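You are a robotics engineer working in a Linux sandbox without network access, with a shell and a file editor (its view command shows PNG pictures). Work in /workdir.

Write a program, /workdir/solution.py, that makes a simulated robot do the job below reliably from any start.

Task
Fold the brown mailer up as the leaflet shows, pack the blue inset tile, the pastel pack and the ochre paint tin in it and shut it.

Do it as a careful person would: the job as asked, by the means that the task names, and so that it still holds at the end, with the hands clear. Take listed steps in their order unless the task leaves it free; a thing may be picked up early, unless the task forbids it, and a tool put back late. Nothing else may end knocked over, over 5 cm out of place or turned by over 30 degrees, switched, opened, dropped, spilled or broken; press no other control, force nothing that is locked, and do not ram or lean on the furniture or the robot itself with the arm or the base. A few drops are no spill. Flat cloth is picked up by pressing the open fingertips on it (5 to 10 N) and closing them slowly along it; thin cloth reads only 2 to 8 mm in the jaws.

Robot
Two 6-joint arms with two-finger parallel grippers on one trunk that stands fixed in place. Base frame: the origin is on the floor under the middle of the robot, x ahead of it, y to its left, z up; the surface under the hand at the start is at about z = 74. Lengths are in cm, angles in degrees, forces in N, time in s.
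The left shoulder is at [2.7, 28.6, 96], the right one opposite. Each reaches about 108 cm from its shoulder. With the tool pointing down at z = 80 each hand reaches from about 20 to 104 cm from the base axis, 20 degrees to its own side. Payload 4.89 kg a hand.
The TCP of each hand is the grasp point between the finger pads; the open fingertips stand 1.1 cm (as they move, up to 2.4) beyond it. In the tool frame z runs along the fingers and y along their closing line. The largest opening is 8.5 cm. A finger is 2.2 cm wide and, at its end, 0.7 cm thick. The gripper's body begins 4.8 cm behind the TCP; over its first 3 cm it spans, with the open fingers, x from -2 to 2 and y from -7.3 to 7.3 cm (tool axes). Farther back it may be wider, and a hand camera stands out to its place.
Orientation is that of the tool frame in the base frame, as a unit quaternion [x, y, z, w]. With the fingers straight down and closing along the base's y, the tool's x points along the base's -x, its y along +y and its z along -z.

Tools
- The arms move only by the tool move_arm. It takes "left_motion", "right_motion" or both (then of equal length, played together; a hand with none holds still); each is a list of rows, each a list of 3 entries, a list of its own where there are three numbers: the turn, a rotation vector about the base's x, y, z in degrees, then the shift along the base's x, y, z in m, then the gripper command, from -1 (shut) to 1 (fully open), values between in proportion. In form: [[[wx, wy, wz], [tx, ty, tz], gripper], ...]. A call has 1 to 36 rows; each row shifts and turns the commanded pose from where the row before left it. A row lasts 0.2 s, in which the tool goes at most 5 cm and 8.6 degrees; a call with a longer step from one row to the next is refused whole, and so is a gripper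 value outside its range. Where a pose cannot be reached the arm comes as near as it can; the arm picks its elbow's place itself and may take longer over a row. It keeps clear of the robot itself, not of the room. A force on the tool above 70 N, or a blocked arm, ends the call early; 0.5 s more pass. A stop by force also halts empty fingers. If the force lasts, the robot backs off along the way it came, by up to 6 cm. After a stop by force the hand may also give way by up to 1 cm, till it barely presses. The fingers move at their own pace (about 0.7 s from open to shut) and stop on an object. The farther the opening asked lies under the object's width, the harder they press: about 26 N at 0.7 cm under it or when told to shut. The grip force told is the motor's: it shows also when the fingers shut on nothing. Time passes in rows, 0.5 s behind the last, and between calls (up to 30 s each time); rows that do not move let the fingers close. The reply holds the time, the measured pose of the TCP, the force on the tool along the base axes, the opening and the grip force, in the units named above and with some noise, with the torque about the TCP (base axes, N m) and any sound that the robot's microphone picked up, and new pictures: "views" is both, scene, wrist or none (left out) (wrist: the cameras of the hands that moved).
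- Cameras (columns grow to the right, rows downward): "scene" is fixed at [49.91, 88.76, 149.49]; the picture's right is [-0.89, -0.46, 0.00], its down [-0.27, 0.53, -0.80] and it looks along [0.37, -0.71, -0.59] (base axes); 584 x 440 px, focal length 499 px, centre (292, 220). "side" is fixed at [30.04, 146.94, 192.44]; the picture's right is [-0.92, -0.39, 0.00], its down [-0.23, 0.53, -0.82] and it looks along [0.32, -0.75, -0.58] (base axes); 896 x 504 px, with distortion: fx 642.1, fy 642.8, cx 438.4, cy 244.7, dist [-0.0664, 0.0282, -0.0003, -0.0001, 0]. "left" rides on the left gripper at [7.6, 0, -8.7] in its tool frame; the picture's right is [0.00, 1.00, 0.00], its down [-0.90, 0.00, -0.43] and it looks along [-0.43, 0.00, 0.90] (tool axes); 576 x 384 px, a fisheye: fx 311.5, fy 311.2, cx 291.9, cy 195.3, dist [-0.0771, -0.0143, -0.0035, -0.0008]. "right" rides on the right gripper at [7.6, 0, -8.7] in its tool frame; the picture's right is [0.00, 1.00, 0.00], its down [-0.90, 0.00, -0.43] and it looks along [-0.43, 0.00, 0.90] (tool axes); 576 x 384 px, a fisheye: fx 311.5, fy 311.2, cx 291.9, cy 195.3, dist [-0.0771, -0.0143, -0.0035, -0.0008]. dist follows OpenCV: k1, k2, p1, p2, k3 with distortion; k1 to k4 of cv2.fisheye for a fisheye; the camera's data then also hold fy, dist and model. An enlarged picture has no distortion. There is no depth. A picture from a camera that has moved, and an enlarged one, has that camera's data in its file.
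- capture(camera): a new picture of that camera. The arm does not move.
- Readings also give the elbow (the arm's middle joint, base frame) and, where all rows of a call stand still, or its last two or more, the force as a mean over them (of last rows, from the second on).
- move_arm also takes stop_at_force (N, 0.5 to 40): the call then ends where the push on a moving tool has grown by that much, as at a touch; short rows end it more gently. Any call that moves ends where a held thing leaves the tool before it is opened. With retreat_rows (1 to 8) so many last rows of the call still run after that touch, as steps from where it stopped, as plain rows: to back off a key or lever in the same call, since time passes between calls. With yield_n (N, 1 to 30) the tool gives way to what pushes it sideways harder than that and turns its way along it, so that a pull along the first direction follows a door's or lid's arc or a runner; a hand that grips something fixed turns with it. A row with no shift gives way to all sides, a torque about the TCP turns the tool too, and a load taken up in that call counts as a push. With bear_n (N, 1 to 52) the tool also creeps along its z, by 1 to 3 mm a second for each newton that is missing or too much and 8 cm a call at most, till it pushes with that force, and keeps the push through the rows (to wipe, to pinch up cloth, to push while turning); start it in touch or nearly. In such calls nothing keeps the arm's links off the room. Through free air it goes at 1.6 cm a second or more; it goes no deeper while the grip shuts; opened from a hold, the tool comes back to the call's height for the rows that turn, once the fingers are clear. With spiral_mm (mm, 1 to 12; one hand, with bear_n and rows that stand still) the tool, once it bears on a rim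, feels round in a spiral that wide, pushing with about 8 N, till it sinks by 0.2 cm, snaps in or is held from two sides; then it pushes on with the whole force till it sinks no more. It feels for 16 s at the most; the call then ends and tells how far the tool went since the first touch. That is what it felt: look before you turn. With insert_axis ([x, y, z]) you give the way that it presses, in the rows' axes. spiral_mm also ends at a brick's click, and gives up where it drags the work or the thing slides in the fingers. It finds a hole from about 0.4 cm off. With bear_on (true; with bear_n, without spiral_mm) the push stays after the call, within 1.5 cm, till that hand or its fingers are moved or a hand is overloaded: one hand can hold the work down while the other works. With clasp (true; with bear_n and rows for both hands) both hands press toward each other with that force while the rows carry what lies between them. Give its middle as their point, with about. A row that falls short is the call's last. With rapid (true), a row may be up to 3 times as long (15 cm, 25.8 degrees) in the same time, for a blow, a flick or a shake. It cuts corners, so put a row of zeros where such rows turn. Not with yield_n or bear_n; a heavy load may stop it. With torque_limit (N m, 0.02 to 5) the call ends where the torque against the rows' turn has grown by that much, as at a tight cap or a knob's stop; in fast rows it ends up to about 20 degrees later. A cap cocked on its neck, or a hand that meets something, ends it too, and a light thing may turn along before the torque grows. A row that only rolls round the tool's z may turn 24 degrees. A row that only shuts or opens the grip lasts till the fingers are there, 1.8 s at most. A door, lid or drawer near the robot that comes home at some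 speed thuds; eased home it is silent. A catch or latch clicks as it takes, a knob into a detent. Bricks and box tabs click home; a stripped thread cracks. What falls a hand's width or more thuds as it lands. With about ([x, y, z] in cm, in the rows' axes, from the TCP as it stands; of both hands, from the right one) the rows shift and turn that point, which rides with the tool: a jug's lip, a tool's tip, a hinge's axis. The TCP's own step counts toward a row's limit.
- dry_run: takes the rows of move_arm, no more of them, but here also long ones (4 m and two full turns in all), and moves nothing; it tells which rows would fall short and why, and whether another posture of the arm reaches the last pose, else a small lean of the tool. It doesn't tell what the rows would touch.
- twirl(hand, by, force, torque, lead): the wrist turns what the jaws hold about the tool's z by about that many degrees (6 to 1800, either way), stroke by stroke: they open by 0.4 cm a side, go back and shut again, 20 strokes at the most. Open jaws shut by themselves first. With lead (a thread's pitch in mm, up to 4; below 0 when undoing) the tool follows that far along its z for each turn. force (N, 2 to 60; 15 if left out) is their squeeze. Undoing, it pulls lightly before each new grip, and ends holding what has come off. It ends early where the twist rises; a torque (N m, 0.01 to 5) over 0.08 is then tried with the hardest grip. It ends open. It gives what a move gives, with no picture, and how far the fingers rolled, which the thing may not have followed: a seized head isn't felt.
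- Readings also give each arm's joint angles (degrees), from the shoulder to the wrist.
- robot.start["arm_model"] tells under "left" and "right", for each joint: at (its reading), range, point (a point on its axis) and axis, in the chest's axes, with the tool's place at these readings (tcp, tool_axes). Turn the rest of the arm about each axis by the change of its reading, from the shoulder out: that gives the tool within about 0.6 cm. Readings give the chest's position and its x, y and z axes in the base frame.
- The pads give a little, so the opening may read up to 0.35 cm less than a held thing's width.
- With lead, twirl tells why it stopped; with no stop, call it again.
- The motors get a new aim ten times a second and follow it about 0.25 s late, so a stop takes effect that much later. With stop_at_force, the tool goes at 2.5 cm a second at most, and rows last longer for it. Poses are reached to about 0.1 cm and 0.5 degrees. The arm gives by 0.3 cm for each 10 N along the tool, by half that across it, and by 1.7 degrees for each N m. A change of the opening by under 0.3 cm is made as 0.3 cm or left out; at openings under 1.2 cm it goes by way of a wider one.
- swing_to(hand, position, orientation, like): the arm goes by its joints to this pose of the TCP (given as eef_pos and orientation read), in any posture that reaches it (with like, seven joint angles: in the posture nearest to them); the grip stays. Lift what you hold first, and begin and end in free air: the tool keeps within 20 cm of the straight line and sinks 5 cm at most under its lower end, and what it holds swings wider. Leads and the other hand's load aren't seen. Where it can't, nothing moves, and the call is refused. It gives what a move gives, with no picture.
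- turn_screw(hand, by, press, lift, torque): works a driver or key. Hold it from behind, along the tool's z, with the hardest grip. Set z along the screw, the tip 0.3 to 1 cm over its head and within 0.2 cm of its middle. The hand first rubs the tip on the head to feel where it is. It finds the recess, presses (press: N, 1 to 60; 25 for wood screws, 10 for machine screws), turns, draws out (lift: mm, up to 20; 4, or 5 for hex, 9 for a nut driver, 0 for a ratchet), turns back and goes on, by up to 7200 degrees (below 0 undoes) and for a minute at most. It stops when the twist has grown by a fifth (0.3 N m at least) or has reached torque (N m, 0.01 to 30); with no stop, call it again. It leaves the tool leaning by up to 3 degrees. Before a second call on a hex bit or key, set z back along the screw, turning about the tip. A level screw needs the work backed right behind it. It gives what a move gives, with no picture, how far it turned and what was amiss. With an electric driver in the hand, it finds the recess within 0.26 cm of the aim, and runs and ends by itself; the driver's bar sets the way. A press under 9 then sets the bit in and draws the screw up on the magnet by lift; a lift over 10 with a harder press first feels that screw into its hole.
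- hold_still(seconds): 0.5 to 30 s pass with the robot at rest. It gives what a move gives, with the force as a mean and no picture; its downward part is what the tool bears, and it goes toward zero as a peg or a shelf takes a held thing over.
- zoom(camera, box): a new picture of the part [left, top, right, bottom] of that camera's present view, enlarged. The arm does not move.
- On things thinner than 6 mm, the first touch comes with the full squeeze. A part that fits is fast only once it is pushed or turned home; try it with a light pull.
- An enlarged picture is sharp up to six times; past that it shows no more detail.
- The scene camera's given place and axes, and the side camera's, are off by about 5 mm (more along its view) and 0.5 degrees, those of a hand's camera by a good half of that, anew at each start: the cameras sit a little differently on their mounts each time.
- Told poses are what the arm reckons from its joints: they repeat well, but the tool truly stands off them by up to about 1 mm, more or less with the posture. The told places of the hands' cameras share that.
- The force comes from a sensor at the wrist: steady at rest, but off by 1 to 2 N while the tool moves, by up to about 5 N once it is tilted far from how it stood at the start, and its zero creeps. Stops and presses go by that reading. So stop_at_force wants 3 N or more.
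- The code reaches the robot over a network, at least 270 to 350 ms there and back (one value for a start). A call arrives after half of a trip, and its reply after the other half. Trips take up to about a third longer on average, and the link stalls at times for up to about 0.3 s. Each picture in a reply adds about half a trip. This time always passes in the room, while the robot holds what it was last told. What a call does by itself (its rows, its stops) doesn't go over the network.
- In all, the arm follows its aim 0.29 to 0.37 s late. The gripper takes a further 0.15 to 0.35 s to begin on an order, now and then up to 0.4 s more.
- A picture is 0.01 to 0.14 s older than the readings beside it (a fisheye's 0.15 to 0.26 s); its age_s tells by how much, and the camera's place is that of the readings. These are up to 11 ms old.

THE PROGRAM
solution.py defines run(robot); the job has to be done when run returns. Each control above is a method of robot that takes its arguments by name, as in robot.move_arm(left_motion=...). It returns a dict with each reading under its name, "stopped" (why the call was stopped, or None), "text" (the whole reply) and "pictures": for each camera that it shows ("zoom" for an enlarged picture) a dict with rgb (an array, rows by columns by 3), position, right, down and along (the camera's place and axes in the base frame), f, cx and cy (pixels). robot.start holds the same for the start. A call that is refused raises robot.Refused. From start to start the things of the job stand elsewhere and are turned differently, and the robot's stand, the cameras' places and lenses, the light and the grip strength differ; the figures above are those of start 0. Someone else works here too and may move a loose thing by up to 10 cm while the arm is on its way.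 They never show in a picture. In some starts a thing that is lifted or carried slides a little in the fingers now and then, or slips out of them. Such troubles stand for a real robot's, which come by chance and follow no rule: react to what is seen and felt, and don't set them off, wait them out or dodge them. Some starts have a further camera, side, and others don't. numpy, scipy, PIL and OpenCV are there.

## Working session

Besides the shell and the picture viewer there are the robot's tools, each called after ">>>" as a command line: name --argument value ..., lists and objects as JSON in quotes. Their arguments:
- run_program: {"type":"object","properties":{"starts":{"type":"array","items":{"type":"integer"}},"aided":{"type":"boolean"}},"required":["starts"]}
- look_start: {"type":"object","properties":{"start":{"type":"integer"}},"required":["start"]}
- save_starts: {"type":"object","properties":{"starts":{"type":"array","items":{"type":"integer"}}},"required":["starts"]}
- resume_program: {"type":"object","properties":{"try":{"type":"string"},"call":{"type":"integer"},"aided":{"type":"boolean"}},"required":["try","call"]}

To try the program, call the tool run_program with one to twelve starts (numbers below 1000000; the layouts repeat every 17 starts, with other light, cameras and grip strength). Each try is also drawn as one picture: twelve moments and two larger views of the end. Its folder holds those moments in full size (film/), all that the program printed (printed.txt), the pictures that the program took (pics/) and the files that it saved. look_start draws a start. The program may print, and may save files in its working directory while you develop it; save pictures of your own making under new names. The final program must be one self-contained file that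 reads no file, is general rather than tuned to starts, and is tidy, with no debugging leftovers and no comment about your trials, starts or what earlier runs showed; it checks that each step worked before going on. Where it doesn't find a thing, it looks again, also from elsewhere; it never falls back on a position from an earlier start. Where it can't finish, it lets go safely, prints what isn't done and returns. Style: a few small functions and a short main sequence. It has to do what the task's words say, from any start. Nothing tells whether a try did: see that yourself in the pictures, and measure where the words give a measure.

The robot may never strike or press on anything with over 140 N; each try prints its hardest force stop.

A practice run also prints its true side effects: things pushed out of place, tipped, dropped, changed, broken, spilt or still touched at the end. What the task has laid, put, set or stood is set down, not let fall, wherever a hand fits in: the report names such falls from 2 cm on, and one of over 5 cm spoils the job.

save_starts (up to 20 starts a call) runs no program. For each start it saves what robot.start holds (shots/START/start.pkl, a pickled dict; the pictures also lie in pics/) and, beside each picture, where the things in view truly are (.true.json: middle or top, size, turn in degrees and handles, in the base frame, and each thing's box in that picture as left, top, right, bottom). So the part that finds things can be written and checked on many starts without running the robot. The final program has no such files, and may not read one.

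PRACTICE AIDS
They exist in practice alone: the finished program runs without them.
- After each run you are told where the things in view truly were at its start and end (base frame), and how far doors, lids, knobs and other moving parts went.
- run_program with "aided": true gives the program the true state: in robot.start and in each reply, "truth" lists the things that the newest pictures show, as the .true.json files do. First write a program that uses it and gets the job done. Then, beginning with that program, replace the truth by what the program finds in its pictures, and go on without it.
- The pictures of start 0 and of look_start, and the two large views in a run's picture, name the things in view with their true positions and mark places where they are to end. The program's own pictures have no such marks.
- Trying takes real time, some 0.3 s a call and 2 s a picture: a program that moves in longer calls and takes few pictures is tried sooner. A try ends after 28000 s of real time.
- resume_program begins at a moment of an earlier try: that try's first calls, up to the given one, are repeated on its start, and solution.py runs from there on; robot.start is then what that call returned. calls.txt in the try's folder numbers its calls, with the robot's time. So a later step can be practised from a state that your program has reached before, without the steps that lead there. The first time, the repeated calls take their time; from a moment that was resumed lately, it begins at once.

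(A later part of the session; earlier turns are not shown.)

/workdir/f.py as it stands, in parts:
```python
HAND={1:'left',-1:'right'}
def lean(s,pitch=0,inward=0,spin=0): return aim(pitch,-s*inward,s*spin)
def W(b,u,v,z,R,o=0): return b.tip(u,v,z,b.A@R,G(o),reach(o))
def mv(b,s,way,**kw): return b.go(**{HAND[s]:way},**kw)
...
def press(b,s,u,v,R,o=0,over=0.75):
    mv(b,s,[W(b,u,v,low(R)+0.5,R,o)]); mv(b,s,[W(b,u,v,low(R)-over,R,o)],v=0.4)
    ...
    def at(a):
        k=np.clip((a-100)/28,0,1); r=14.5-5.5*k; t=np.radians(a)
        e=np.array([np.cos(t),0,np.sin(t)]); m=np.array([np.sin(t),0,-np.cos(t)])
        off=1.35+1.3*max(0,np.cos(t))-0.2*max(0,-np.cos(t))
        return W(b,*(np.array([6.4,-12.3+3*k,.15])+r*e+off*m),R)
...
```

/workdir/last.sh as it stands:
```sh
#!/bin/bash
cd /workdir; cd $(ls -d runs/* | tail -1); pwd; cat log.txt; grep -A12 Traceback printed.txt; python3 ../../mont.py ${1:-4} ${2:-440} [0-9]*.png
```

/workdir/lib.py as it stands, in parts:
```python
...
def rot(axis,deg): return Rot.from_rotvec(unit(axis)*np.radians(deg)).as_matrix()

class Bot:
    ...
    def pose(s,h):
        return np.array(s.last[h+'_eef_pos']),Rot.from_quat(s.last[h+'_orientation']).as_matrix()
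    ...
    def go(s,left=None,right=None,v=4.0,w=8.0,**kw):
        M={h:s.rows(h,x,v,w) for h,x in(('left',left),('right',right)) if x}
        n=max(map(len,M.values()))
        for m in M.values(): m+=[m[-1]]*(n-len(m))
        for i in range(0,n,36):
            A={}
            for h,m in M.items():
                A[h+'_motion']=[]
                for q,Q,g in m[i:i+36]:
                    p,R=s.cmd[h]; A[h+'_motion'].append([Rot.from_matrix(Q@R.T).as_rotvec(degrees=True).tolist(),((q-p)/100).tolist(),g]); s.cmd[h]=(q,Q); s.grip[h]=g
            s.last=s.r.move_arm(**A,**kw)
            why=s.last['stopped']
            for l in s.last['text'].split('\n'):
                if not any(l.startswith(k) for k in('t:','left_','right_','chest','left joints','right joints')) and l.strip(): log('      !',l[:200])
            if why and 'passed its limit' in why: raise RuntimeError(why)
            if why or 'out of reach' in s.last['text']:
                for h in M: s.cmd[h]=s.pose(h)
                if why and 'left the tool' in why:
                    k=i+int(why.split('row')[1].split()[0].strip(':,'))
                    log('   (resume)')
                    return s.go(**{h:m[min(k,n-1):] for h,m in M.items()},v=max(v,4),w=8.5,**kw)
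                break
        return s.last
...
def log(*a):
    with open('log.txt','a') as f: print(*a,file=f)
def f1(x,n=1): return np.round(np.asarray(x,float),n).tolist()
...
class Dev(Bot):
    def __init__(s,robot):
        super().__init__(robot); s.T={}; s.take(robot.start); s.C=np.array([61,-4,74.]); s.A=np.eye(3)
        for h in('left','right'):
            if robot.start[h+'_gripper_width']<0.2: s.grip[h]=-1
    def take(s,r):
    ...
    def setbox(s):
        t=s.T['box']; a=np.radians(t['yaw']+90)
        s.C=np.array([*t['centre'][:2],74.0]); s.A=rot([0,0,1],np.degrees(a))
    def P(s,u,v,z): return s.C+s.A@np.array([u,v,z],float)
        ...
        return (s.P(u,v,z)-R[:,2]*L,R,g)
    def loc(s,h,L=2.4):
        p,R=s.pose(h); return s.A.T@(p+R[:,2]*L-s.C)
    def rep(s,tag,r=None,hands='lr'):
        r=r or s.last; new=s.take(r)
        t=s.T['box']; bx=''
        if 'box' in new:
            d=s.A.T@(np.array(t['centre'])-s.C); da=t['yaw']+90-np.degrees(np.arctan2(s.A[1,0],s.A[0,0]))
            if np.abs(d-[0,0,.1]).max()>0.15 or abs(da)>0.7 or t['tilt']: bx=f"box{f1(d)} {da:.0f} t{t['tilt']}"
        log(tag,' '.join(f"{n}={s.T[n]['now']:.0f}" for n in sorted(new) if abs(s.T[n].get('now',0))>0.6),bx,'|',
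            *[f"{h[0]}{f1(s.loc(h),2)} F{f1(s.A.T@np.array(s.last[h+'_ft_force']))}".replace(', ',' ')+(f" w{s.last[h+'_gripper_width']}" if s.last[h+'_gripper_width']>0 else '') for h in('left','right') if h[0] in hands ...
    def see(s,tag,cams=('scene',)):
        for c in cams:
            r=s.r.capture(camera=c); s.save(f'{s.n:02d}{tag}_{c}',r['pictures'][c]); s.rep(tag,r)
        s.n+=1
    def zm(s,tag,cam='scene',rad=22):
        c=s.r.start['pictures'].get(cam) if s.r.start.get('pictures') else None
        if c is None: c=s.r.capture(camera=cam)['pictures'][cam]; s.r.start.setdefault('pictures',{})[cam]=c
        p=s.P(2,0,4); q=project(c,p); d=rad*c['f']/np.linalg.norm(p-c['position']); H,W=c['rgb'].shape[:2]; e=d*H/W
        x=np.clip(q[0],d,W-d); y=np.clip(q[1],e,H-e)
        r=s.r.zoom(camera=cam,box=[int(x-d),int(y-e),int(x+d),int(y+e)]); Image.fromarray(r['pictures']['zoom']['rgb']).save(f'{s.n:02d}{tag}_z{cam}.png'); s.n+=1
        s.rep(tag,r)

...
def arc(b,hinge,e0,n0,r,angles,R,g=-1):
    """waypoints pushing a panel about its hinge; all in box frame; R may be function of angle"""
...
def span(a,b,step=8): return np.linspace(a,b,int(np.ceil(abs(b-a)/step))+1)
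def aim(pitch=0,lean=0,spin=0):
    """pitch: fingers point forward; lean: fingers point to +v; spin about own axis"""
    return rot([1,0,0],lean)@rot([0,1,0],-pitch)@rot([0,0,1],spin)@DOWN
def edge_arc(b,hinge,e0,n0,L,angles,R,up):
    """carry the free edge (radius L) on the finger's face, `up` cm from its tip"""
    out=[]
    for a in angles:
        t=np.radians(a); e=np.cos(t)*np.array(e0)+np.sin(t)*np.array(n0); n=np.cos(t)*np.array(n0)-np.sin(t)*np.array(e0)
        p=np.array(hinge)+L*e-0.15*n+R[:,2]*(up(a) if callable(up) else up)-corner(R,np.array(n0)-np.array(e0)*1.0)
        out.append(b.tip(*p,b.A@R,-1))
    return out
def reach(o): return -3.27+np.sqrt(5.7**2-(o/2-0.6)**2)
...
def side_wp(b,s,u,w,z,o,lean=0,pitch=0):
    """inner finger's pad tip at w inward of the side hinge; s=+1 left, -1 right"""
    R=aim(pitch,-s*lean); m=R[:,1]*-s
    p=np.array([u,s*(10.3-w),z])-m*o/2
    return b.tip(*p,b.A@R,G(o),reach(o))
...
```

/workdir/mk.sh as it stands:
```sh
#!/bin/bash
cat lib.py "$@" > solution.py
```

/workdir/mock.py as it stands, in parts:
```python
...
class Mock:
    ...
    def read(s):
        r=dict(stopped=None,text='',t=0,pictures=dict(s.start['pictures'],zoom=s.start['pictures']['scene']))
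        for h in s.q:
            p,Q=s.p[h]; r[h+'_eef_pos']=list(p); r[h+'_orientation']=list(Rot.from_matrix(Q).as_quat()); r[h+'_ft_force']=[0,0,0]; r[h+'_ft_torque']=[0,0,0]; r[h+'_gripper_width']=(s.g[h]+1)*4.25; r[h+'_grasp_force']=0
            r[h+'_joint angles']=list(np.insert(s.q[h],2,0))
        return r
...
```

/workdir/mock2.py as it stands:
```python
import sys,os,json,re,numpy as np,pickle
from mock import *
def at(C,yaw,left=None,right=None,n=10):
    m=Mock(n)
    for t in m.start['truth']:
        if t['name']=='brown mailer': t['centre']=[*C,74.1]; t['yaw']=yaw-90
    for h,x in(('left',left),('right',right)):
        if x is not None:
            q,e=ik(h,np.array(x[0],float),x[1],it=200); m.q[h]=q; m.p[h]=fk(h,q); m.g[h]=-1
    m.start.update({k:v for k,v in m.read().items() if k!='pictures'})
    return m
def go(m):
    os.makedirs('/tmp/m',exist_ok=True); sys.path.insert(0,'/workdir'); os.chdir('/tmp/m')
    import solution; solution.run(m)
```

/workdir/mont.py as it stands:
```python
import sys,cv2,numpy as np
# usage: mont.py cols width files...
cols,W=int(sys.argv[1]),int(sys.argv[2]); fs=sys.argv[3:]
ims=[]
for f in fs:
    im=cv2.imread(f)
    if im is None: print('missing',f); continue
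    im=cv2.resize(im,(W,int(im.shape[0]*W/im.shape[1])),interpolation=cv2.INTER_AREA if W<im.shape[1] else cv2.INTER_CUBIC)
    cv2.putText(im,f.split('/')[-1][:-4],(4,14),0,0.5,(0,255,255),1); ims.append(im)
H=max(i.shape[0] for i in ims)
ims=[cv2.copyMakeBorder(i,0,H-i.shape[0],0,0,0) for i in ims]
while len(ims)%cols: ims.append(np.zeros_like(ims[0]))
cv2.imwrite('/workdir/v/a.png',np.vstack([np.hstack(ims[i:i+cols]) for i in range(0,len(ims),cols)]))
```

View /workdir/v/a.png

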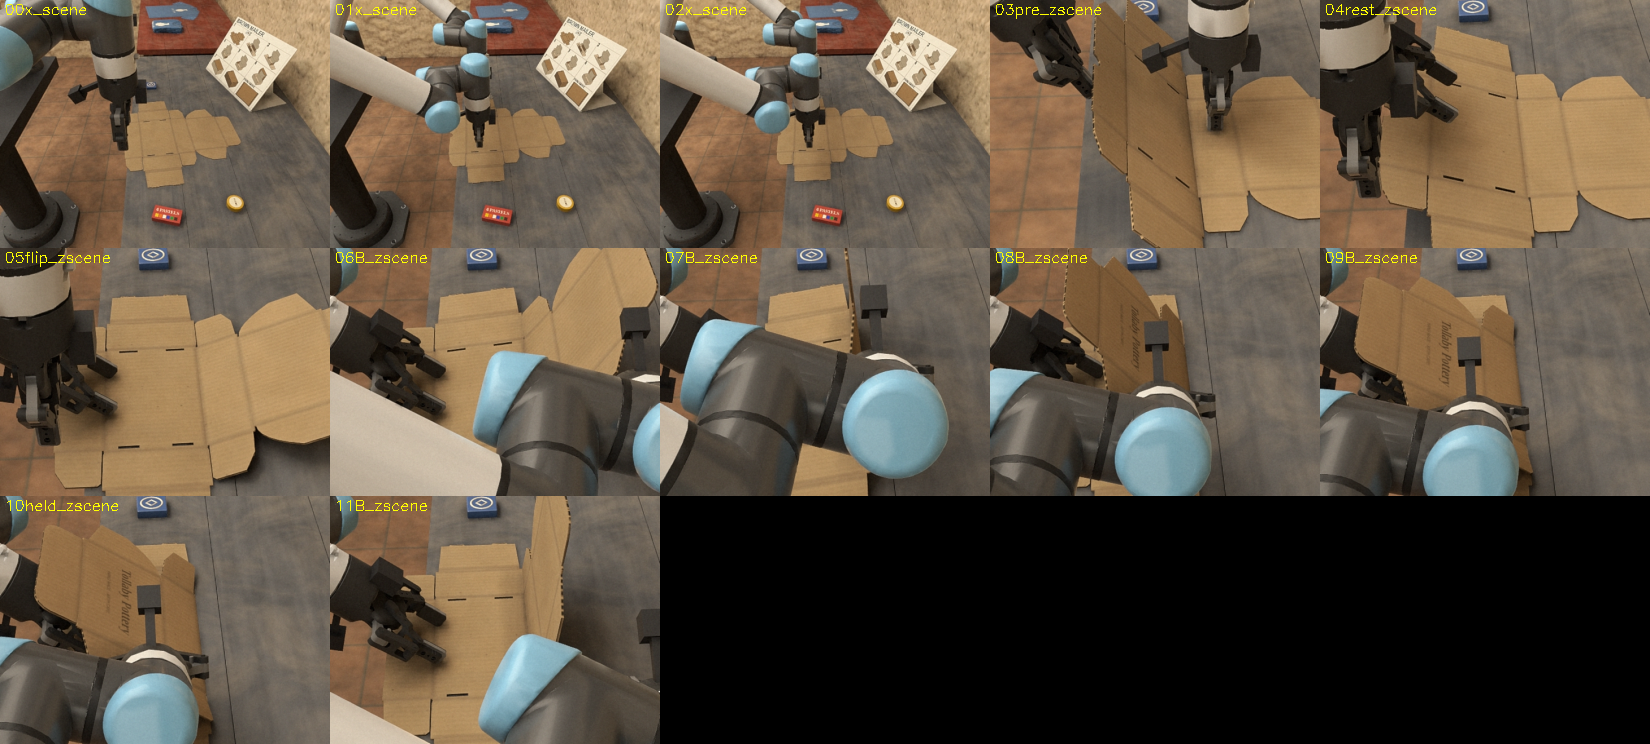

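```bash
cd /workdir
tail -2 runs/020_start10/calls.txt; cat >> f.py <<'EOF'
def stroke(b,hinge,e0,n0,r,angles,R):
    out=[]
    for t in np.radians(angles):
        e=np.cos(t)*np.array(e0)+np.sin(t)*np.array(n0); n=np.cos(t)*np.array(n0)-np.sin(t)*np.array(e0)
        x,y,z=R.T@n; off=0.15+1.1*abs(x)+max(0.65*abs(y),1.25*abs(y)-0.6*z)
        out.append(W(b,*(np.array(hinge)+r*e-off*n),R))
    return out
def front_wall(b):
    V=aim(6); R=aim(33); H=([-6.4,-5,.15],[-1,0,0],[0,0,1])
    b.go(left=[W(b,-5,0,4,aim(50),7),W(b,2.2,4,5,V,7)],right=[W(b,-4,-26,14,aim(0)),W(b,-16,-14,8,R)])
    press(b,1,2.2,4,V,7,0.55)
    mv(b,-1,[W(b,-16,-5,2,R),W(b,-16,-5,-2.5,R)]); b.rep('a')
    way=arc(b,*H,4.6,span(50,143),R)
    mv(b,-1,edge_arc(b,*H,6.3,span(-10,48),R,2.0)+way,v=1); b.r.hold_still(seconds=6); b.zm('F')
    mv(b,-1,way[:0:-1],v=2); b.zm('F')
def ear(b,s,end,top=138):
    t=np.radians(78); up=np.array([end*np.cos(t),0,np.sin(t)]); n=np.array([-end*np.sin(t),0,np.cos(t)])
    R=lean(s,15 if end>0 else 5,35)
    way=stroke(b,np.array([end*6.4,s*10,.15])+2.2*up,[0,s,0],n,4.2,span(-25,top,11),R)
    out=W(b,end*9,s*21,9,R); side=W(b,0,s*21,9,R)
    mv(b,s,[side,out,way[0]]); mv(b,s,way,v=1.5); b.r.hold_still(seconds=3); b.zm('ear')
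    mv(b,s,way[:5:-1]+[side],v=2); b.zm('ear')
def pinch(b,s):
    R=lean(s,0,0,-90); v=s*5.5
    mv(b,s,[W(b,-7,s*12,13,R,6),W(b,-7,v,10,R,6),W(b,-7,v,3.3,R,6),W(b,-6.4,v,3.3,R,6)])
    p=b.cmd[HAND[s]][0]; mv(b,s,[(p,None,-1)]); mv(b,s,[(p-[0,0,.15],None,-1)]); b.zm('pinch')
def tilt(b,s,deg):
    p,R=b.cmd[HAND[s]]; Q=rot(b.A[:,0],-s*deg); c=b.P(0,s*10.3,0)
    return (c+Q@(p-c),Q@R)
def roll(b,s,u=0):
    home=b.cmd[HAND[-s]]; o=6.3
    def carry(a):
        l=45*(70-a)/51; t=np.radians(a); lr=np.radians(l)
        K=np.array([-13.2*np.cos(t),.15+13.2*np.sin(t)])+1.8*np.array([np.sin(lr),-np.cos(lr)])-1.3*np.array([np.cos(lr),np.sin(lr)])
        return side_wp(b,s,u,*K,0,l)
    b.go(**{HAND[-s]:[tilt(b,-s,11)],HAND[s]:[side_wp(b,s,u,-17,8,0,45),side_wp(b,s,u,-16.5,1.6,0,45)]},v=3,w=3); b.zm('tilt')
    mv(b,s,[side_wp(b,s,u,-11.9,1.6,0,45)],v=2)
    mv(b,-s,[home],w=3); b.zm('under')
    mv(b,s,[carry(a) for a in span(19,70)],v=1.5); b.zm('up')
    for w,z,oo in [(-3,10.8,o),(1.05,10.6,o),(3.1,9.2,o),(4.2,7.1,o),(4.2,5.2,o),(4.0,4.5,5.0),(3.4,3.7,3.9),(2.4,3.2,2.7),(1.6,3,1.8),(0.85,3,0.9),(0.45,3,0.1)]:
        mv(b,s,[side_wp(b,s,u,w,z,oo)],v=0.7); b.zm(f'w{w}z{z}',rad=16)
    mv(b,s,[side_wp(b,s,u,2,3,3.4)]*4+[side_wp(b,s,u,2,12,3.4)]); b.zm('end',rad=16)
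EOF
cat > t.py <<'EOF'
def run(robot):
    b=Dev(robot); b.see('x',['scene']); b.setbox()
    front_wall(b); ear(b,-1,1); ear(b,-1,-1); pinch(b,-1)
    mv(b,1,[W(b,2.2,4,10,aim(6),7),W(b,0,18,12,aim(6))]); ear(b,1,1); ear(b,1,-1); roll(b,1)
EOF
./mk.sh f.py t.py; python3 -c "
from mock2 import *
go(at((67.4,-4.3),1,([61,-4,76],aim(50)),([82,-28,88],aim(0,58,-90))))" 2>&1 | cut -c1-250
```

```text
36 76.7 s move_arm
37 77.0 s zoom
call 5 line [249, 218, 166, 41] {'arms': (1.1, (24, 'cam', 'link'))}
call 6 line [249, 219, 166, 41] {'arms': (1.1, (0, 'cam', 'link'))}
call 13 line [249, 229, 166, 41] {'arms': (2.0, (17, 'link', 'link'))}
call 14 line [249, 230, 166, 41] {'arms': (2.3, (0, 'w2', 'con'))}
call 15 line [249, 230, 166, 41] {'arms': (2.3, (0, 'w2', 'con'))}
call 16 line [250, 166, 41] {'arms': (2.0, (0, 'link', 'link'))}
```

```bash
cd /workdir && sed -i 's/2\.2,4,/2.2,5,/g' f.py t.py && ./mk.sh f.py t.py; python3 -c "
from mock2 import *
go(at((67.4,-4.3),1,([61,-4,76],aim(50)),([82,-28,88],aim(0,58,-90))))" 2>&1 | cut -c1-250
```

```text
call 5 line [249, 218, 166, 41] {'arms': (2.0, (24, 'cam', 'link'))}
call 6 line [249, 219, 166, 41] {'arms': (2.0, (0, 'cam', 'link'))}
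call 13 line [249, 229, 166, 41] {'arms': (2.8, (17, 'link', 'link'))}
call 16 line [250, 166, 41] {'arms': (2.8, (2, 'link', 'w2'))}
```

>>> resume_program --try "runs/020_start10" --call 37 --aided true

```text
start 10: the program ran to its end; ended at 226 s after 73 calls; force stops 0; side effects: order box front is still touched; picture: runs/021_start10/film.png
truly, at the start (base frame, cm): brown mailer middle [69.8, -6.6, 74.1], turned -85.0 degrees; blue inset tile middle [67.7, 30.1, 74.8], turned -88.0 degrees; brown mailer inside top [70.2, -6.6, 74.3], turned -85.0 degrees; pastel pack middle [71.6, -40.9, 74.8], turned -16.0 degrees; ochre paint tin middle [91.8, -38.0, 74.8], turned -88.0 degrees; brown mailer left inner wall middle [67.9, 13.7, 74.1], turned to 0.0 degrees (shut 90.0, open 0.0); brown mailer left front ear middle [59.2, 5.3, 74.1], turned to -0.0 degrees (shut 90.0, open 0.0); brown mailer left wall top middle [68.2, 10.3, 74.1], turned to 0.0 degrees (shut 90.0, open 0.0); brown mailer left outer wall middle [68.5, 6.8, 74.1], turned to 0.0 degrees (shut 90.0, open 0.0); brown mailer right inner wall middle [71.6, -27.0, 74.1], turned to 0.0 degrees (shut 90.0, open 0.0); brown mailer left back ear middle [78.0, 7.0, 74.1], turned to 0.0 degrees (shut 90.0, open 0.0); brown mailer right wall top middle [71.3, -23.6, 74.1], turned to 0.0 degrees (shut 90.0, open 0.0); brown mailer right front ear middle [61.5, -20.3, 74.1], turned to -0.0 degrees (shut 90.0, open 0.0); brown mailer front wall middle [60.3, -7.5, 74.1], turned to 0.0 degrees (shut 90.0, open 0.0); brown mailer right outer wall middle [71.0, -20.1, 74.1], turned to 0.0 degrees (shut 90.0, open 0.0); brown mailer right back ear middle [80.3, -18.6, 74.1],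 turned to 0.0 degrees (shut 90.0, open 0.0)
truly, at the end (base frame, cm): brown mailer middle [67.4, -1.9, 74.9], turned -89.0 degrees; blue inset tile middle [67.7, 30.1, 74.8], turned -88.0 degrees; brown mailer inside top [67.8, -1.9, 75.1], turned -89.0 degrees; pastel pack middle [71.6, -40.9, 74.8], turned -16.0 degrees; ochre paint tin middle [91.8, -38.0, 74.8], turned -88.0 degrees; brown mailer right front ear middle [63.6, -13.6, 77.1], turned to 58.9 degrees (shut 90.0, open 0.0); brown mailer left inner wall middle [67.3, 9.6, 83.6], turned to 62.7 degrees (shut 90.0, open 0.0); brown mailer front wall middle [61.0, -2.2, 78.0], turned to 89.8 degrees (shut 90.0, open 0.0); brown mailer left wall top middle [67.2, 12.0, 81.3], turned to 22.1 degrees (shut 90.0, open 0.0); brown mailer right outer wall middle [67.6, -15.3, 74.1], turned to 4.3 degrees (shut 90.0, open 0.0); brown mailer left lid wing middle [77.4, 8.9, 87.9], turned to -1.4 degrees (shut 90.0, open 0.0); brown mailer left back ear middle [71.8, 8.0, 79.4], turned to 86.7 degrees (shut 90.0, open 0.0); brown mailer left front ear middle [63.7, 7.8, 78.7], turned to 91.2 degrees (shut 90.0, open 0.0); brown mailer left outer wall middle [67.2, 10.2, 78.3], turned to 52.4 degrees (shut 90.0, open 0.0); brown mailer right back ear middle [72.1, -12.7, 77.8], turned to 76.5 degrees (shut 90.0, open 0.0); brown mailer right wall top middle [67.6, -18.8, 74.2], turned to 1.1 degrees (shut 90.0, open 0.0)
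truly, parts that move: brown mailer left inner wall turns from 90 (shut) to 0 (open) degrees: 0 at the start, 0 to 107.9 on the way, 62.7 at the end; brown mailer left front ear turns from 90 (shut) to 0 (open) degrees: -0 at the start, -4.5 to 156.9 on the way, 91.2 at the end; brown mailer left wall top turns from 90 (shut) to 0 (open) degrees: 0 at the start, 0 to 47.9 on the way, 22.1 at the end; brown mailer left outer wall turns from 90 (shut) to 0 (open) degrees: 0 at the start, -3.3 to 91.4 on the way, 52.4 at the end; brown mailer right inner wall turns from 90 (shut) to 0 (open) degrees: 0 at the start, 0 to 0.5 on the way, 0.5 at the end; brown mailer left back ear turns from 90 (shut) to 0 (open) degrees: 0 at the start, -1.1 to 150.3 on the way, 86.7 at the end; brown mailer right wall top turns from 90 (shut) to 0 (open) degrees: 0 at the start, 0 to 3.5 on the way, 1.1 at the end; brown mailer right front ear turns from 90 (shut) to 0 (open) degrees: -0 at the start, -4.5 to 104.1 on the way, 58.9 at the end
```

```bash
cd /workdir && ./last.sh 7 260
```

```text
/workdir/runs/021_start10
x B=80 F=1 LID=1 eBR=-1 wR=2 box[6.4, -0.3, 0.2] 1 t0 | l[1.76 -0.21 0.65] F[-3.8 -0.1 19.8] w6.91 r[21.69 -22.02 12.83] F[0.4 3.0 -0.3]
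      ! stopped in row 3 (left hand): the held thing left the tool; the commanded pose is now the measured one
   (resume)
a B=80 F=1 LID=1 eBL=-1 eBR=-1  | l[2.37 4.93 -0.38] F[-0.1 -1.3 10.0] w7.07 r[-15.99 -5.06 -2.5] F[0.8 -1.1 0.3]
F B=79 F=137 LID=1 eBL=-1 eFL=-4 eFR=-4 box[0.2, 0.1, 0.1] 1 t0 | l[2.51 4.94 -0.34] F[3.6 -0.9 8.7] w7.05 r[-3.83 -5.0 2.76] F[-3.8 -1.1 6.2]
F B=79 F=81 LID=1 eBL=-1 eFL=-1 eFR=-1 box[0.2, 0.1, 0.1] 1 t0 | l[2.49 4.94 -0.35] F[2.7 -0.8 9.3] w7.05 r[-9.87 -4.98 3.37] F[0.9 -1.2 0.0]
      ! stopped in row 12 (left hand): the held thing left the tool; the commanded pose is now the measured one
   (resume)
ear B=79 F=80 eBL=-1 eBR=134 eFL=-1 eFR=1 box[-0.1, 0.6, 0.1] -2 t0 | l[2.41 4.99 -0.3] F[-1.2 -0.5 2.4] w6.97 r[3.32 -7.63 3.07] F[0.4 -0.1 0.2]
ear B=76 F=80 eBL=-1 eFL=-1 eFR=1 box[-0.1, 0.6, 0.1] -2 t0 | l[2.42 4.99 -0.3] F[-0.7 0.0 2.4] w6.97 r[0.02 -20.9 9.02] F[0.0 1.2 -0.8]
ear B=75 F=80 eBL=-1 eBR=77 eFL=-1 eFR=104 box[0.9, 2.3, 0.1] 0 t0 | l[2.4 4.99 -0.29] F[-0.0 -0.1 1.4] w6.97 r[-3.12 -7.76 3.1] F[0.8 0.2 0.2]
ear B=75 F=80 eBL=-1 eBR=77 eFL=-1 eFR=59 box[0.9, 2.3, 0.1] 0 t0 | l[2.41 4.99 -0.3] F[-0.5 0.5 2.6] w6.97 r[-0.02 -20.99 9.01] F[0.0 1.7 -0.6]
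pinch B=74 F=90 eBL=-1 eBR=77 eFL=-1 eFR=59 box[0.1, 2.3, 0.1] -1 t0 | l[2.38 4.97 -0.3] F[-1.4 0.2 2.4] w6.99 r[-6.36 -5.46 2.74] F[1.8 -0.9 4.1] w0.32
ear B=71 F=90 LID=-1 eBL=149 eBR=76 eFL=-1 eFR=59 wL=-1 box[-0.1, 2.3, 0.2] 0 t0 | l[3.47 7.59 3.57] F[-0.2 0.0 -0.7] r[-6.44 -5.45 2.75] F[0.2 -0.9 5.0] w0.27
ear F=90 eBL=87 eBR=76 eFL=-1 eFR=59 wL=-1 box[-0.1, 2.4, 0.1] 0 t0 | l[0.16 20.94 9.43] F[0.2 -1.2 -0.9] r[-6.44 -5.42 2.75] F[0.3 -1.7 5.4] w0.27
ear B=71 F=90 eBL=86 eBR=76 eFL=157 eFR=59 box[-0.1, 2.3, 0.2] 0 t0 | l[-3.01 7.72 3.59] F[1.0 0.2 -0.9] r[-6.42 -5.49 2.75] F[0.3 -0.6 4.7] w0.27
ear F=90 eBL=86 eBR=76 eFL=91 eFR=59 wL=-1 box[-0.1, 2.3, 0.2] 0 t0 | l[0.08 20.91 9.5] F[0.6 -1.1 -0.7] r[-6.43 -5.45 2.75] F[-0.4 -2.4 6.6] w0.27
tilt B=71 F=89 eBR=76 eFL=91 eFR=59 oR=6 tR=4 box[-0.1, 2.1, 2.5] 0 t10 | l[0.06 26.78 2.05] F[0.4 -1.1 0.1] r[-6.42 -6.08 3.6] F[-1.6 0.7 3.0] w0.27
under F=90 eBL=86 eBR=76 eFL=91 eFR=59 iL=12 oL=15 oR=1 tL=13 tR=1 box[-0.1, 2.2, 0.2] 0 t0 | l[0.12 22.28 2.12] F[1.0 3.8 0.3] r[-6.42 -5.56 2.77] F[-1.6 -7.3 5.5] w0.27
up F=90 eBL=86 eBR=76 eFL=91 eFR=59 iL=5 oL=76 oR=1 tL=6 tR=1 wL=-1 box[0.0, 2.3, 0.1] 0 t0 | l[0.09 16.05 11.29] F[0.1 0.9 0.1] r[-6.39 -5.41 2.73] F[-0.1 -2.0 3.8] w0.27
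w-3z10.8 F=90 eBL=90 eBR=76 eFL=91 eFR=59 iL=4 oL=90 oR=1 tL=5 tR=1 wL=-1 box[0.0, 2.3, 0.2] 0 t0 | l[0.11 16.43 10.75] F[0.7 0.5 0.4] w6.32 r[-6.39 -5.41 2.73] F[-0.5 -2.0 4.4] w0.27
w1.05z10.6 F=90 eBL=94 eBR=76 eFL=91 eFR=59 iL=14 oL=90 oR=1 tL=28 tR=1 wL=-1 box[0.0, 2.3, 0.2] 0 t0 | l[0.08 12.42 10.6] F[-0.2 1.2 1.6] w6.32 r[-6.39 -5.44 2.73] F[-1.0 -1.7 6.3] w0.27
w3.1z9.2 F=90 eBL=98 eBR=76 eFL=91 eFR=59 iL=13 oL=90 oR=1 tL=48 tR=1 wL=-1 box[0.0, 2.3, 0.2] 0 t0 | l[0.11 10.38 9.13] F[0.9 1.4 1.6] w6.37 r[-6.39 -5.45 2.73] F[-1.2 -3.1 6.9] w0.27
w4.2z7.1 B=71 F=90 eBL=97 eBR=76 eFL=91 eFR=59 iL=37 oL=90 oR=1 tL=45 wL=-1 box[0.0, 2.3, 0.2] 0 t0 | l[0.07 9.29 7.11] F[0.5 1.2 2.4] w6.4 r[-6.36 -5.46 2.73] F[0.1 -2.3 4.9] w0.27
w4.2z5.2 B=72 F=90 eBL=96 eBR=76 eFL=108 eFR=59 iL=66 oL=91 oR=1 tL=34 wL=-1 box[0.0, 2.2, 0.1] 0 t0 | l[0.11 9.5 5.47] F[-1.1 6.4 7.7] w6.29 r[-6.36 -5.49 2.72] F[0.3 -2.2 4.8] w0.27
w4.0z4.5 B=72 F=90 eBL=95 eBR=76 eFL=121 eFR=59 iL=78 oL=91 tL=29 wL=-1 box[0.1, 1.8, 0.1] -1 t0 | l[0.25 9.56 5.36] F[-0.5 19.8 17.1] w5.08 r[-6.45 -5.86 2.75] F[-1.9 -13.6 5.7] w0.32
w3.4z3.7 B=72 F=90 eBL=94 eBR=76 eFL=127 eFR=59 iL=91 oL=91 tL=21 wL=-1 box[0.1, 1.7, 0.1] -1 t0 | l[0.35 9.76 5.31] F[-0.9 24.7 27.2] w4.4 r[-6.43 -5.97 2.73] F[-1.3 -14.8 5.5] w0.32
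w2.4z3.2 B=72 F=90 eBL=93 eBR=76 eFL=124 eFR=59 iL=99 oL=91 tL=14 wL=-1 box[0.1, 1.6, 0.1] -1 t0 | l[0.37 9.88 5.34] F[-2.5 20.9 36.7] w4.13 r[-6.42 -5.98 2.73] F[-0.2 -15.3 5.0] w0.32
w1.6z3 B=73 F=90 eBL=93 eBR=76 eFL=122 eFR=59 iL=104 oL=91 tL=11 wL=-1 box[0.1, 1.6, 0.1] -1 t0 | l[0.37 10.03 5.38] F[-1.8 15.9 37.1] w3.89 r[-6.41 -5.98 2.73] F[-0.3 -15.5 4.6] w0.32
w0.85z3 B=73 F=91 eBL=92 eBR=76 eFL=119 eFR=59 iL=106 oL=91 tL=10 wL=-1 box[0.1, 1.6, 0.1] -1 t0 | l[0.37 10.18 5.39] F[-1.5 11.2 37.5] w3.65 r[-6.4 -5.98 2.73] F[0.5 -15.3 4.3] w0.32
w0.45z3 F=91 eBL=92 eBR=76 eFL=116 eFR=59 iL=108 oL=91 tL=10 tR=1 wL=-1 box[0.1, 1.6, 0.1] -1 t0 | l[0.36 10.27 5.39] F[-1.7 12.8 39.7] w3.48 r[-6.4 -5.97 2.73] F[1.3 -14.3 5.3] w0.32
end F=90 eBL=87 eBR=76 eFL=91 eFR=59 iL=63 oL=52 oR=4 tL=22 tR=1 wL=-1 box[0.0, 2.4, 0.9] 0 t4 | l[0.05 9.99 12.44] F[-0.0 -0.3 0.0] w3.27 r[-6.38 -5.54 2.86] F[0.6 -2.2 6.3] w0.27
```

View /workdir/v/a.png

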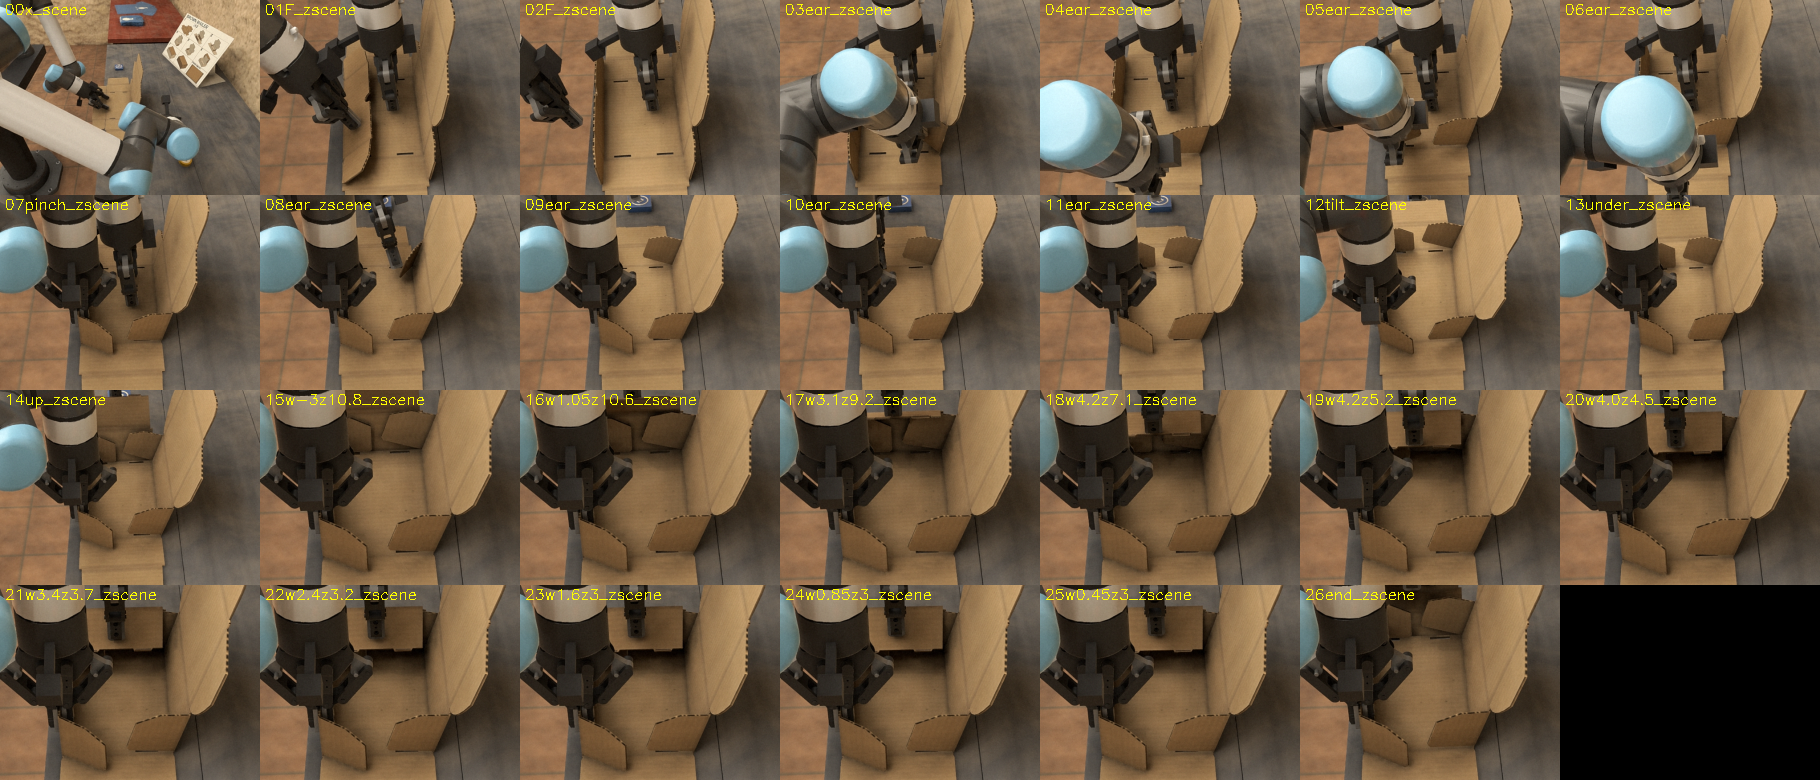

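```bash
cd /workdir && python3 - <<'EOF'
s=open('lib.py').read()
s=s.replace("""                for h in M: s.cmd[h]=s.pose(h)
""","""                for h in s.cmd:
                    if h not in M and why: M[h]=[(*s.cmd[h],s.grip[h])]*n
                for h in M: s.cmd[h]=s.pose(h)
""")
s=s.replace("""    def loc(s,h,L=2.4):
        p,R=s.pose(h); return""","""    def loc(s,h,L=2.4):
        p,R=s.pose(h); L=reach(max(0,s.last[h+'_gripper_width'])); return""")
s=s.replace("""        log(tag,' '.join(f"{n}={s.T[n]['now']:.0f}" for n in sorted(new) if abs(s.T[n].get('now',0))>0.6),bx,'|',""","""        ch=[n for n in sorted(new) if abs(s.T[n].get('now',0)-s.shown.get(n,0))>1.4]
        for n in ch: s.shown[n]=s.T[n]['now']
        log(tag,' '.join(f"{n}={s.T[n]['now']:.0f}" for n in ch),bx,'|',""")
s=s.replace("s.T={}; s.take","s.T={}; s.shown={}; s.take")
s=s.replace("""{f1(s.loc(h),2)} F""","""{f1(s.loc(h),1)} F""")
s=s.replace("""for k in('t:','left_',""","""for k in('t:','stops so far','left_',""")
s=s.replace("""            if robot.start[h+'_gripper_width']<0.2: s.grip[h]=-1""","""            if robot.start[h+'_gripper_width']<0.5: s.grip[h]=-1""")
open('lib.py','w').write(s)
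EOF
awk '{printf "%s:%s ",$1,substr($4,1,1)}' runs/021_start10/calls.txt | cut -c150-
```

```text
m 33:z 34:h 35:z 36:m 37:z 38:c 39:m 40:m 41:m 42:m 43:m 44:m 45:h 46:c 47:z 48:m 49:z 50:m 51:m 52:m 53:h 54:z 55:m 56:z 57:m 58:m 59:h 60:z 61:m 62:z 63:m 64:m 65:m 66:z 67:m 68:m 69:m 70:h 71:z 72:m 73:z 74:m 75:m 76:h 77:z 78:m 79:z 80:m 81:z 82:m 83:m 84:z 85:m 86:z 87:m 88:z 89:m 90:z 91:m 92:z 93:m 94:z 95:m 96:z 97:m 98:z 99:m 100:z 101:m 102:z 103:m 104:z 105:m 106:z 107:m 108:z 109:m 110:z 
```

```bash
cd /workdir && cat > t.py <<'EOF'
def run(robot):
    b=Dev(robot); b.see('x',['scene']); b.setbox(); s=1; u=0; o=6.3
    for w,z,oo in [(-3,10.8,o),(1.05,10.6,o),(3.1,9.2,o),(4.2,7.1,o),(4.2,5.2,o),(4.0,4.5,5.0),(3.4,3.9,4.0),(2.4,3.5,2.8),(1.6,3.3,1.9),(0.85,3.3,1.0),(0.45,3.3,0.1),(0.45,2.9,0.1),(0.45,2.5,0.1)]:
        mv(b,s,[side_wp(b,s,u,w,z,oo)],v=0.7); b.zm(f'w{w}z{z}',rad=13)
    mv(b,s,[side_wp(b,s,u,2,3,3.4)]*4+[side_wp(b,s,u,2,12,3.4)]); b.zm('end',rad=13)
EOF
./mk.sh f.py t.py
```

```text
(no output)
```

>>> resume_program --try "runs/021_start10" --call 86 --aided true

```text
start 10: the program ran to its end; ended at 231 s after 30 calls; force stops 0; side effects: order box front is still touched; picture: runs/022_start10/film.png
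truly, at the start (base frame, cm): brown mailer middle [69.8, -6.6, 74.1], turned -85.0 degrees; blue inset tile middle [67.7, 30.1, 74.8], turned -88.0 degrees; brown mailer inside top [70.2, -6.6, 74.3], turned -85.0 degrees; pastel pack middle [71.6, -40.9, 74.8], turned -16.0 degrees; ochre paint tin middle [91.8, -38.0, 74.8], turned -88.0 degrees; brown mailer left inner wall middle [67.9, 13.7, 74.1], turned to 0.0 degrees (shut 90.0, open 0.0); brown mailer left front ear middle [59.2, 5.3, 74.1], turned to -0.0 degrees (shut 90.0, open 0.0); brown mailer left wall top middle [68.2, 10.3, 74.1], turned to 0.0 degrees (shut 90.0, open 0.0); brown mailer left outer wall middle [68.5, 6.8, 74.1], turned to 0.0 degrees (shut 90.0, open 0.0); brown mailer right inner wall middle [71.6, -27.0, 74.1], turned to 0.0 degrees (shut 90.0, open 0.0); brown mailer left back ear middle [78.0, 7.0, 74.1], turned to 0.0 degrees (shut 90.0, open 0.0); brown mailer right wall top middle [71.3, -23.6, 74.1], turned to 0.0 degrees (shut 90.0, open 0.0); brown mailer right front ear middle [61.5, -20.3, 74.1], turned to -0.0 degrees (shut 90.0, open 0.0); brown mailer front wall middle [60.3, -7.5, 74.1], turned to 0.0 degrees (shut 90.0, open 0.0); brown mailer right outer wall middle [71.0, -20.1, 74.1], turned to 0.0 degrees (shut 90.0, open 0.0); brown mailer right back ear middle [80.3, -18.6, 74.1], turned to 0.0 degrees (shut 90.0, open 0.0)
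truly, at the end (base frame, cm): brown mailer middle [67.3, -2.0, 74.1], turned -89.0 degrees; blue inset tile middle [67.7, 30.1, 74.8], turned -88.0 degrees; brown mailer inside top [67.7, -1.9, 74.3], turned -89.0 degrees; pastel pack middle [71.6, -40.9, 74.8], turned -16.0 degrees; ochre paint tin middle [91.8, -38.0, 74.8], turned -88.0 degrees; brown mailer right front ear middle [63.6, -13.5, 77.2], turned to 58.8 degrees (shut 90.0, open 0.0); brown mailer left inner wall middle [67.2, 10.1, 81.6], turned to 68.6 degrees (shut 90.0, open 0.0); brown mailer front wall middle [60.9, -2.0, 77.3], turned to 90.0 degrees (shut 90.0, open 0.0); brown mailer left lid wing middle [76.0, 9.7, 86.6], turned to -1.3 degrees (shut 90.0, open 0.0); brown mailer left wall top middle [67.1, 12.4, 79.4], turned to 22.1 degrees (shut 90.0, open 0.0); brown mailer right outer wall middle [67.6, -15.4, 74.2], turned to 0.5 degrees (shut 90.0, open 0.0); brown mailer right back ear middle [71.7, -12.5, 77.6], turned to 76.5 degrees (shut 90.0, open 0.0); brown mailer left back ear middle [71.3, 8.3, 77.6], turned to 86.6 degrees (shut 90.0, open 0.0); brown mailer left front ear middle [63.7, 7.9, 77.2], turned to 91.0 degrees (shut 90.0, open 0.0); brown mailer left outer wall middle [67.2, 10.4, 76.6], turned to 51.1 degrees (shut 90.0, open 0.0); brown mailer right wall top middle [67.6, -18.9, 74.2], turned to 1.1 degrees (shut 90.0, open 0.0)
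truly, parts that move: brown mailer left inner wall turns from 90 (shut) to 0 (open) degrees: 0 at the start, 0 to 115.6 on the way, 68.6 at the end; brown mailer left front ear turns from 90 (shut) to 0 (open) degrees: -0 at the start, -4.5 to 156.9 on the way, 91 at the end; brown mailer left wall top turns from 90 (shut) to 0 (open) degrees: 0 at the start, 0 to 44.2 on the way, 22.1 at the end; brown mailer left outer wall turns from 90 (shut) to 0 (open) degrees: 0 at the start, -3.3 to 90.4 on the way, 51.1 at the end; brown mailer right inner wall turns from 90 (shut) to 0 (open) degrees: 0 at the start, 0 to 0.5 on the way, 0.5 at the end; brown mailer left back ear turns from 90 (shut) to 0 (open) degrees: 0 at the start, -1.1 to 150.3 on the way, 86.6 at the end; brown mailer right wall top turns from 90 (shut) to 0 (open) degrees: 0 at the start, 0 to 3.5 on the way, 1.1 at the end; brown mailer right front ear turns from 90 (shut) to 0 (open) degrees: -0 at the start, -4.5 to 104.1 on the way, 58.8 at the end
```

```bash
cd /workdir && ./last.sh 5 300
```

```text
/workdir/runs/022_start10
x F=90 eBL=86 eBR=76 eFL=91 eFR=59 iL=5 oL=76 tL=6 box[6.4, 2.0, 0.1] 1 t0 | l[6.2 15.7 11.3] F[-0.1 0.6 0.1] r[0.1 -5.8 2.7] F[-0.1 -1.7 3.7] w0.27
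w-3z10.8 oL=79 tL=4  | l[0.0 16.5 10.8] F[0.5 0.1 0.4] w6.32 r[-6.5 -7.7 2.7] F[-0.6 -2.1 4.8] w0.27
w1.05z10.6 eBL=92 iL=11 oL=90 tL=13  | l[-0.0 12.6 10.6] F[0.4 2.3 -0.7] w6.32 r[-6.5 -7.8 2.7] F[0.4 -1.1 4.0] w0.27
w3.1z9.2 eBL=96 iL=13 tL=38  | l[0.0 10.5 9.3] F[-0.1 1.1 3.1] w6.37 r[-6.5 -7.8 2.7] F[0.1 -2.0 4.7] w0.32
w4.2z7.1 eBL=97 iL=40 tL=44  | l[-0.0 9.3 7.3] F[0.4 -0.1 4.1] w6.4 r[-6.5 -7.8 2.7] F[0.4 -1.4 5.2] w0.27
w4.2z5.2 eBL=89 iL=84 oL=88 tL=27  | l[-0.0 9.2 5.6] F[0.2 -2.9 7.8] w6.51 r[-6.5 -7.8 2.7] F[0.2 -1.7 4.7] w0.27
w4.0z4.5 B=72 iL=94 tL=21  | l[-0.1 8.5 5.1] F[-0.9 -7.5 10.9] w5.32 r[-6.4 -7.6 2.7] F[1.2 3.3 4.1] w0.27
w3.4z3.9 iL=105 tL=16 box[0.0, 0.2, 0.1] 0 t0 | l[-0.1 8.6 4.9] F[-3.4 -8.4 19.3] w4.72 r[-6.4 -7.6 2.7] F[2.4 5.5 4.4] w0.27
w2.4z3.5 iL=107 tL=19 box[0.0, 0.2, 0.1] 0 t0 | l[-0.1 9.1 5.2] F[-9.7 -2.0 33.6] w3.48 r[-6.4 -7.6 2.7] F[3.3 4.9 2.9] w0.27
w1.6z3.3 iL=110 box[0.0, 0.2, 0.1] 0 t0 | l[-0.1 9.3 5.1] F[-8.8 -8.3 39.4] w2.81 r[-6.4 -7.6 2.7] F[3.6 5.1 2.5] w0.27
w0.85z3.3 iL=112 tL=21 box[0.0, 0.2, 0.1] 0 t0 | l[-0.0 9.3 5.0] F[-7.8 -13.6 34.5] w2.73 r[-6.4 -7.6 2.7] F[3.4 5.8 2.9] w0.27
w0.45z3.3 tL=25 box[0.0, 0.2, 0.1] 0 t0 | l[-0.0 9.4 4.8] F[-6.8 -11.5 31.4] w2.57 r[-6.4 -7.5 2.7] F[3.1 5.7 2.8] w0.27
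w0.45z2.9 iL=114 tL=32 box[0.0, 0.2, 0.1] 0 t0 | l[-0.0 9.5 4.5] F[-8.3 -7.7 33.3] w2.32 r[-6.4 -7.5 2.7] F[3.5 6.1 2.8] w0.27
w0.45z2.5 tL=39 box[0.0, 0.2, 0.1] 0 t0 | l[-0.0 9.7 4.2] F[-9.3 -4.0 35.5] w2.05 r[-6.4 -7.5 2.7] F[3.6 5.3 2.5] w0.27
end eBL=87 iL=69 oL=51 tL=22  | l[-0.0 10.1 12.0] F[0.2 -0.6 -0.3] w3.43 r[-6.5 -7.7 2.7] F[-0.6 -1.4 5.6] w0.27
```

View /workdir/v/a.png

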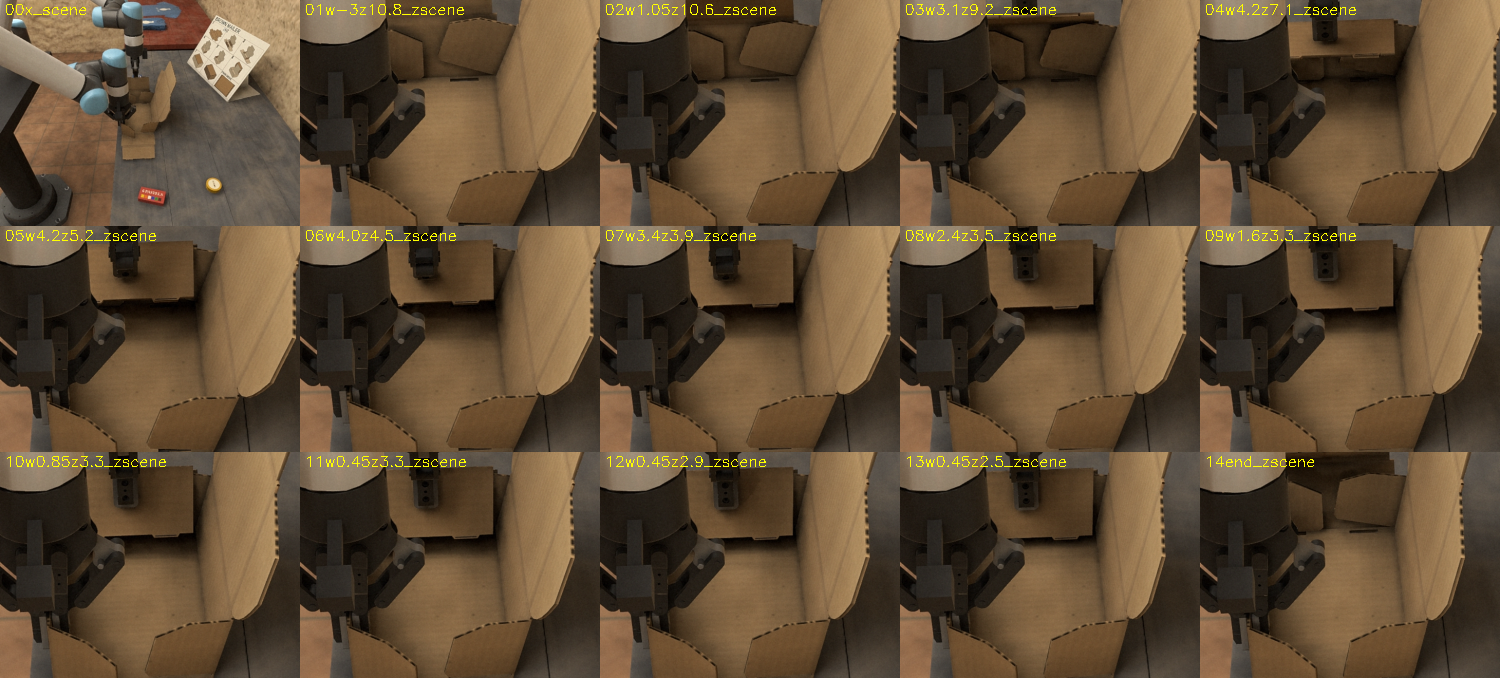

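```bash
cd /workdir
cat > t.py <<'EOF'
def run(robot):
    b=Dev(robot); b.see('x',['scene']); b.setbox()
    def at(a):
        R=lean(-1,0,np.interp(a,[135,152],[58,35]),90)
        r=np.interp(a,[128,150],[9,8]); t=np.radians(a)
        e=np.array([np.cos(t),0,np.sin(t)]); m=np.array([np.sin(t),0,-np.cos(t)])
        return W(b,*(np.array([6.4,-9.3,.15])+r*e+1.2*m),R)
    mv(b,1,[W(b,-6,0,2.5,aim(50),7),W(b,-17,3,7,aim(50),7),W(b,-17,20,9,aim(30),7)]); b.zm('free')
    a0=128
    for a in (145,160,170):
        mv(b,-1,[at(x) for x in span(a0,a,4)],v=1); b.r.hold_still(seconds=7); b.zm(f'B{a}'); a0=128
        if a>150:
            mv(b,-1,[at(x) for x in span(a,75,6)],v=1.5); b.zm('back')
            mv(b,-1,[at(x) for x in span(75,128,6)],v=1.5)
        else: a0=a
    mv(b,-1,[at(x) for x in span(128,75,6)],v=1.5); b.zm('back')
EOF
./mk.sh f.py t.py; python3 -c "
from mock2 import *
go(at((67.4,-4.3),1,([61,-4,76],aim(50)),([69,-15,84],aim(0,58,-90))))" 2>&1 | cut -c1-250; sed -n 28,33p runs/020_start10/calls.txt
```

```text
28 58.1 s move_arm
29 58.4 s zoom
30 60.8 s move_arm
31 61.1 s zoom
32 63.0 s move_arm
33 63.2 s zoom
```

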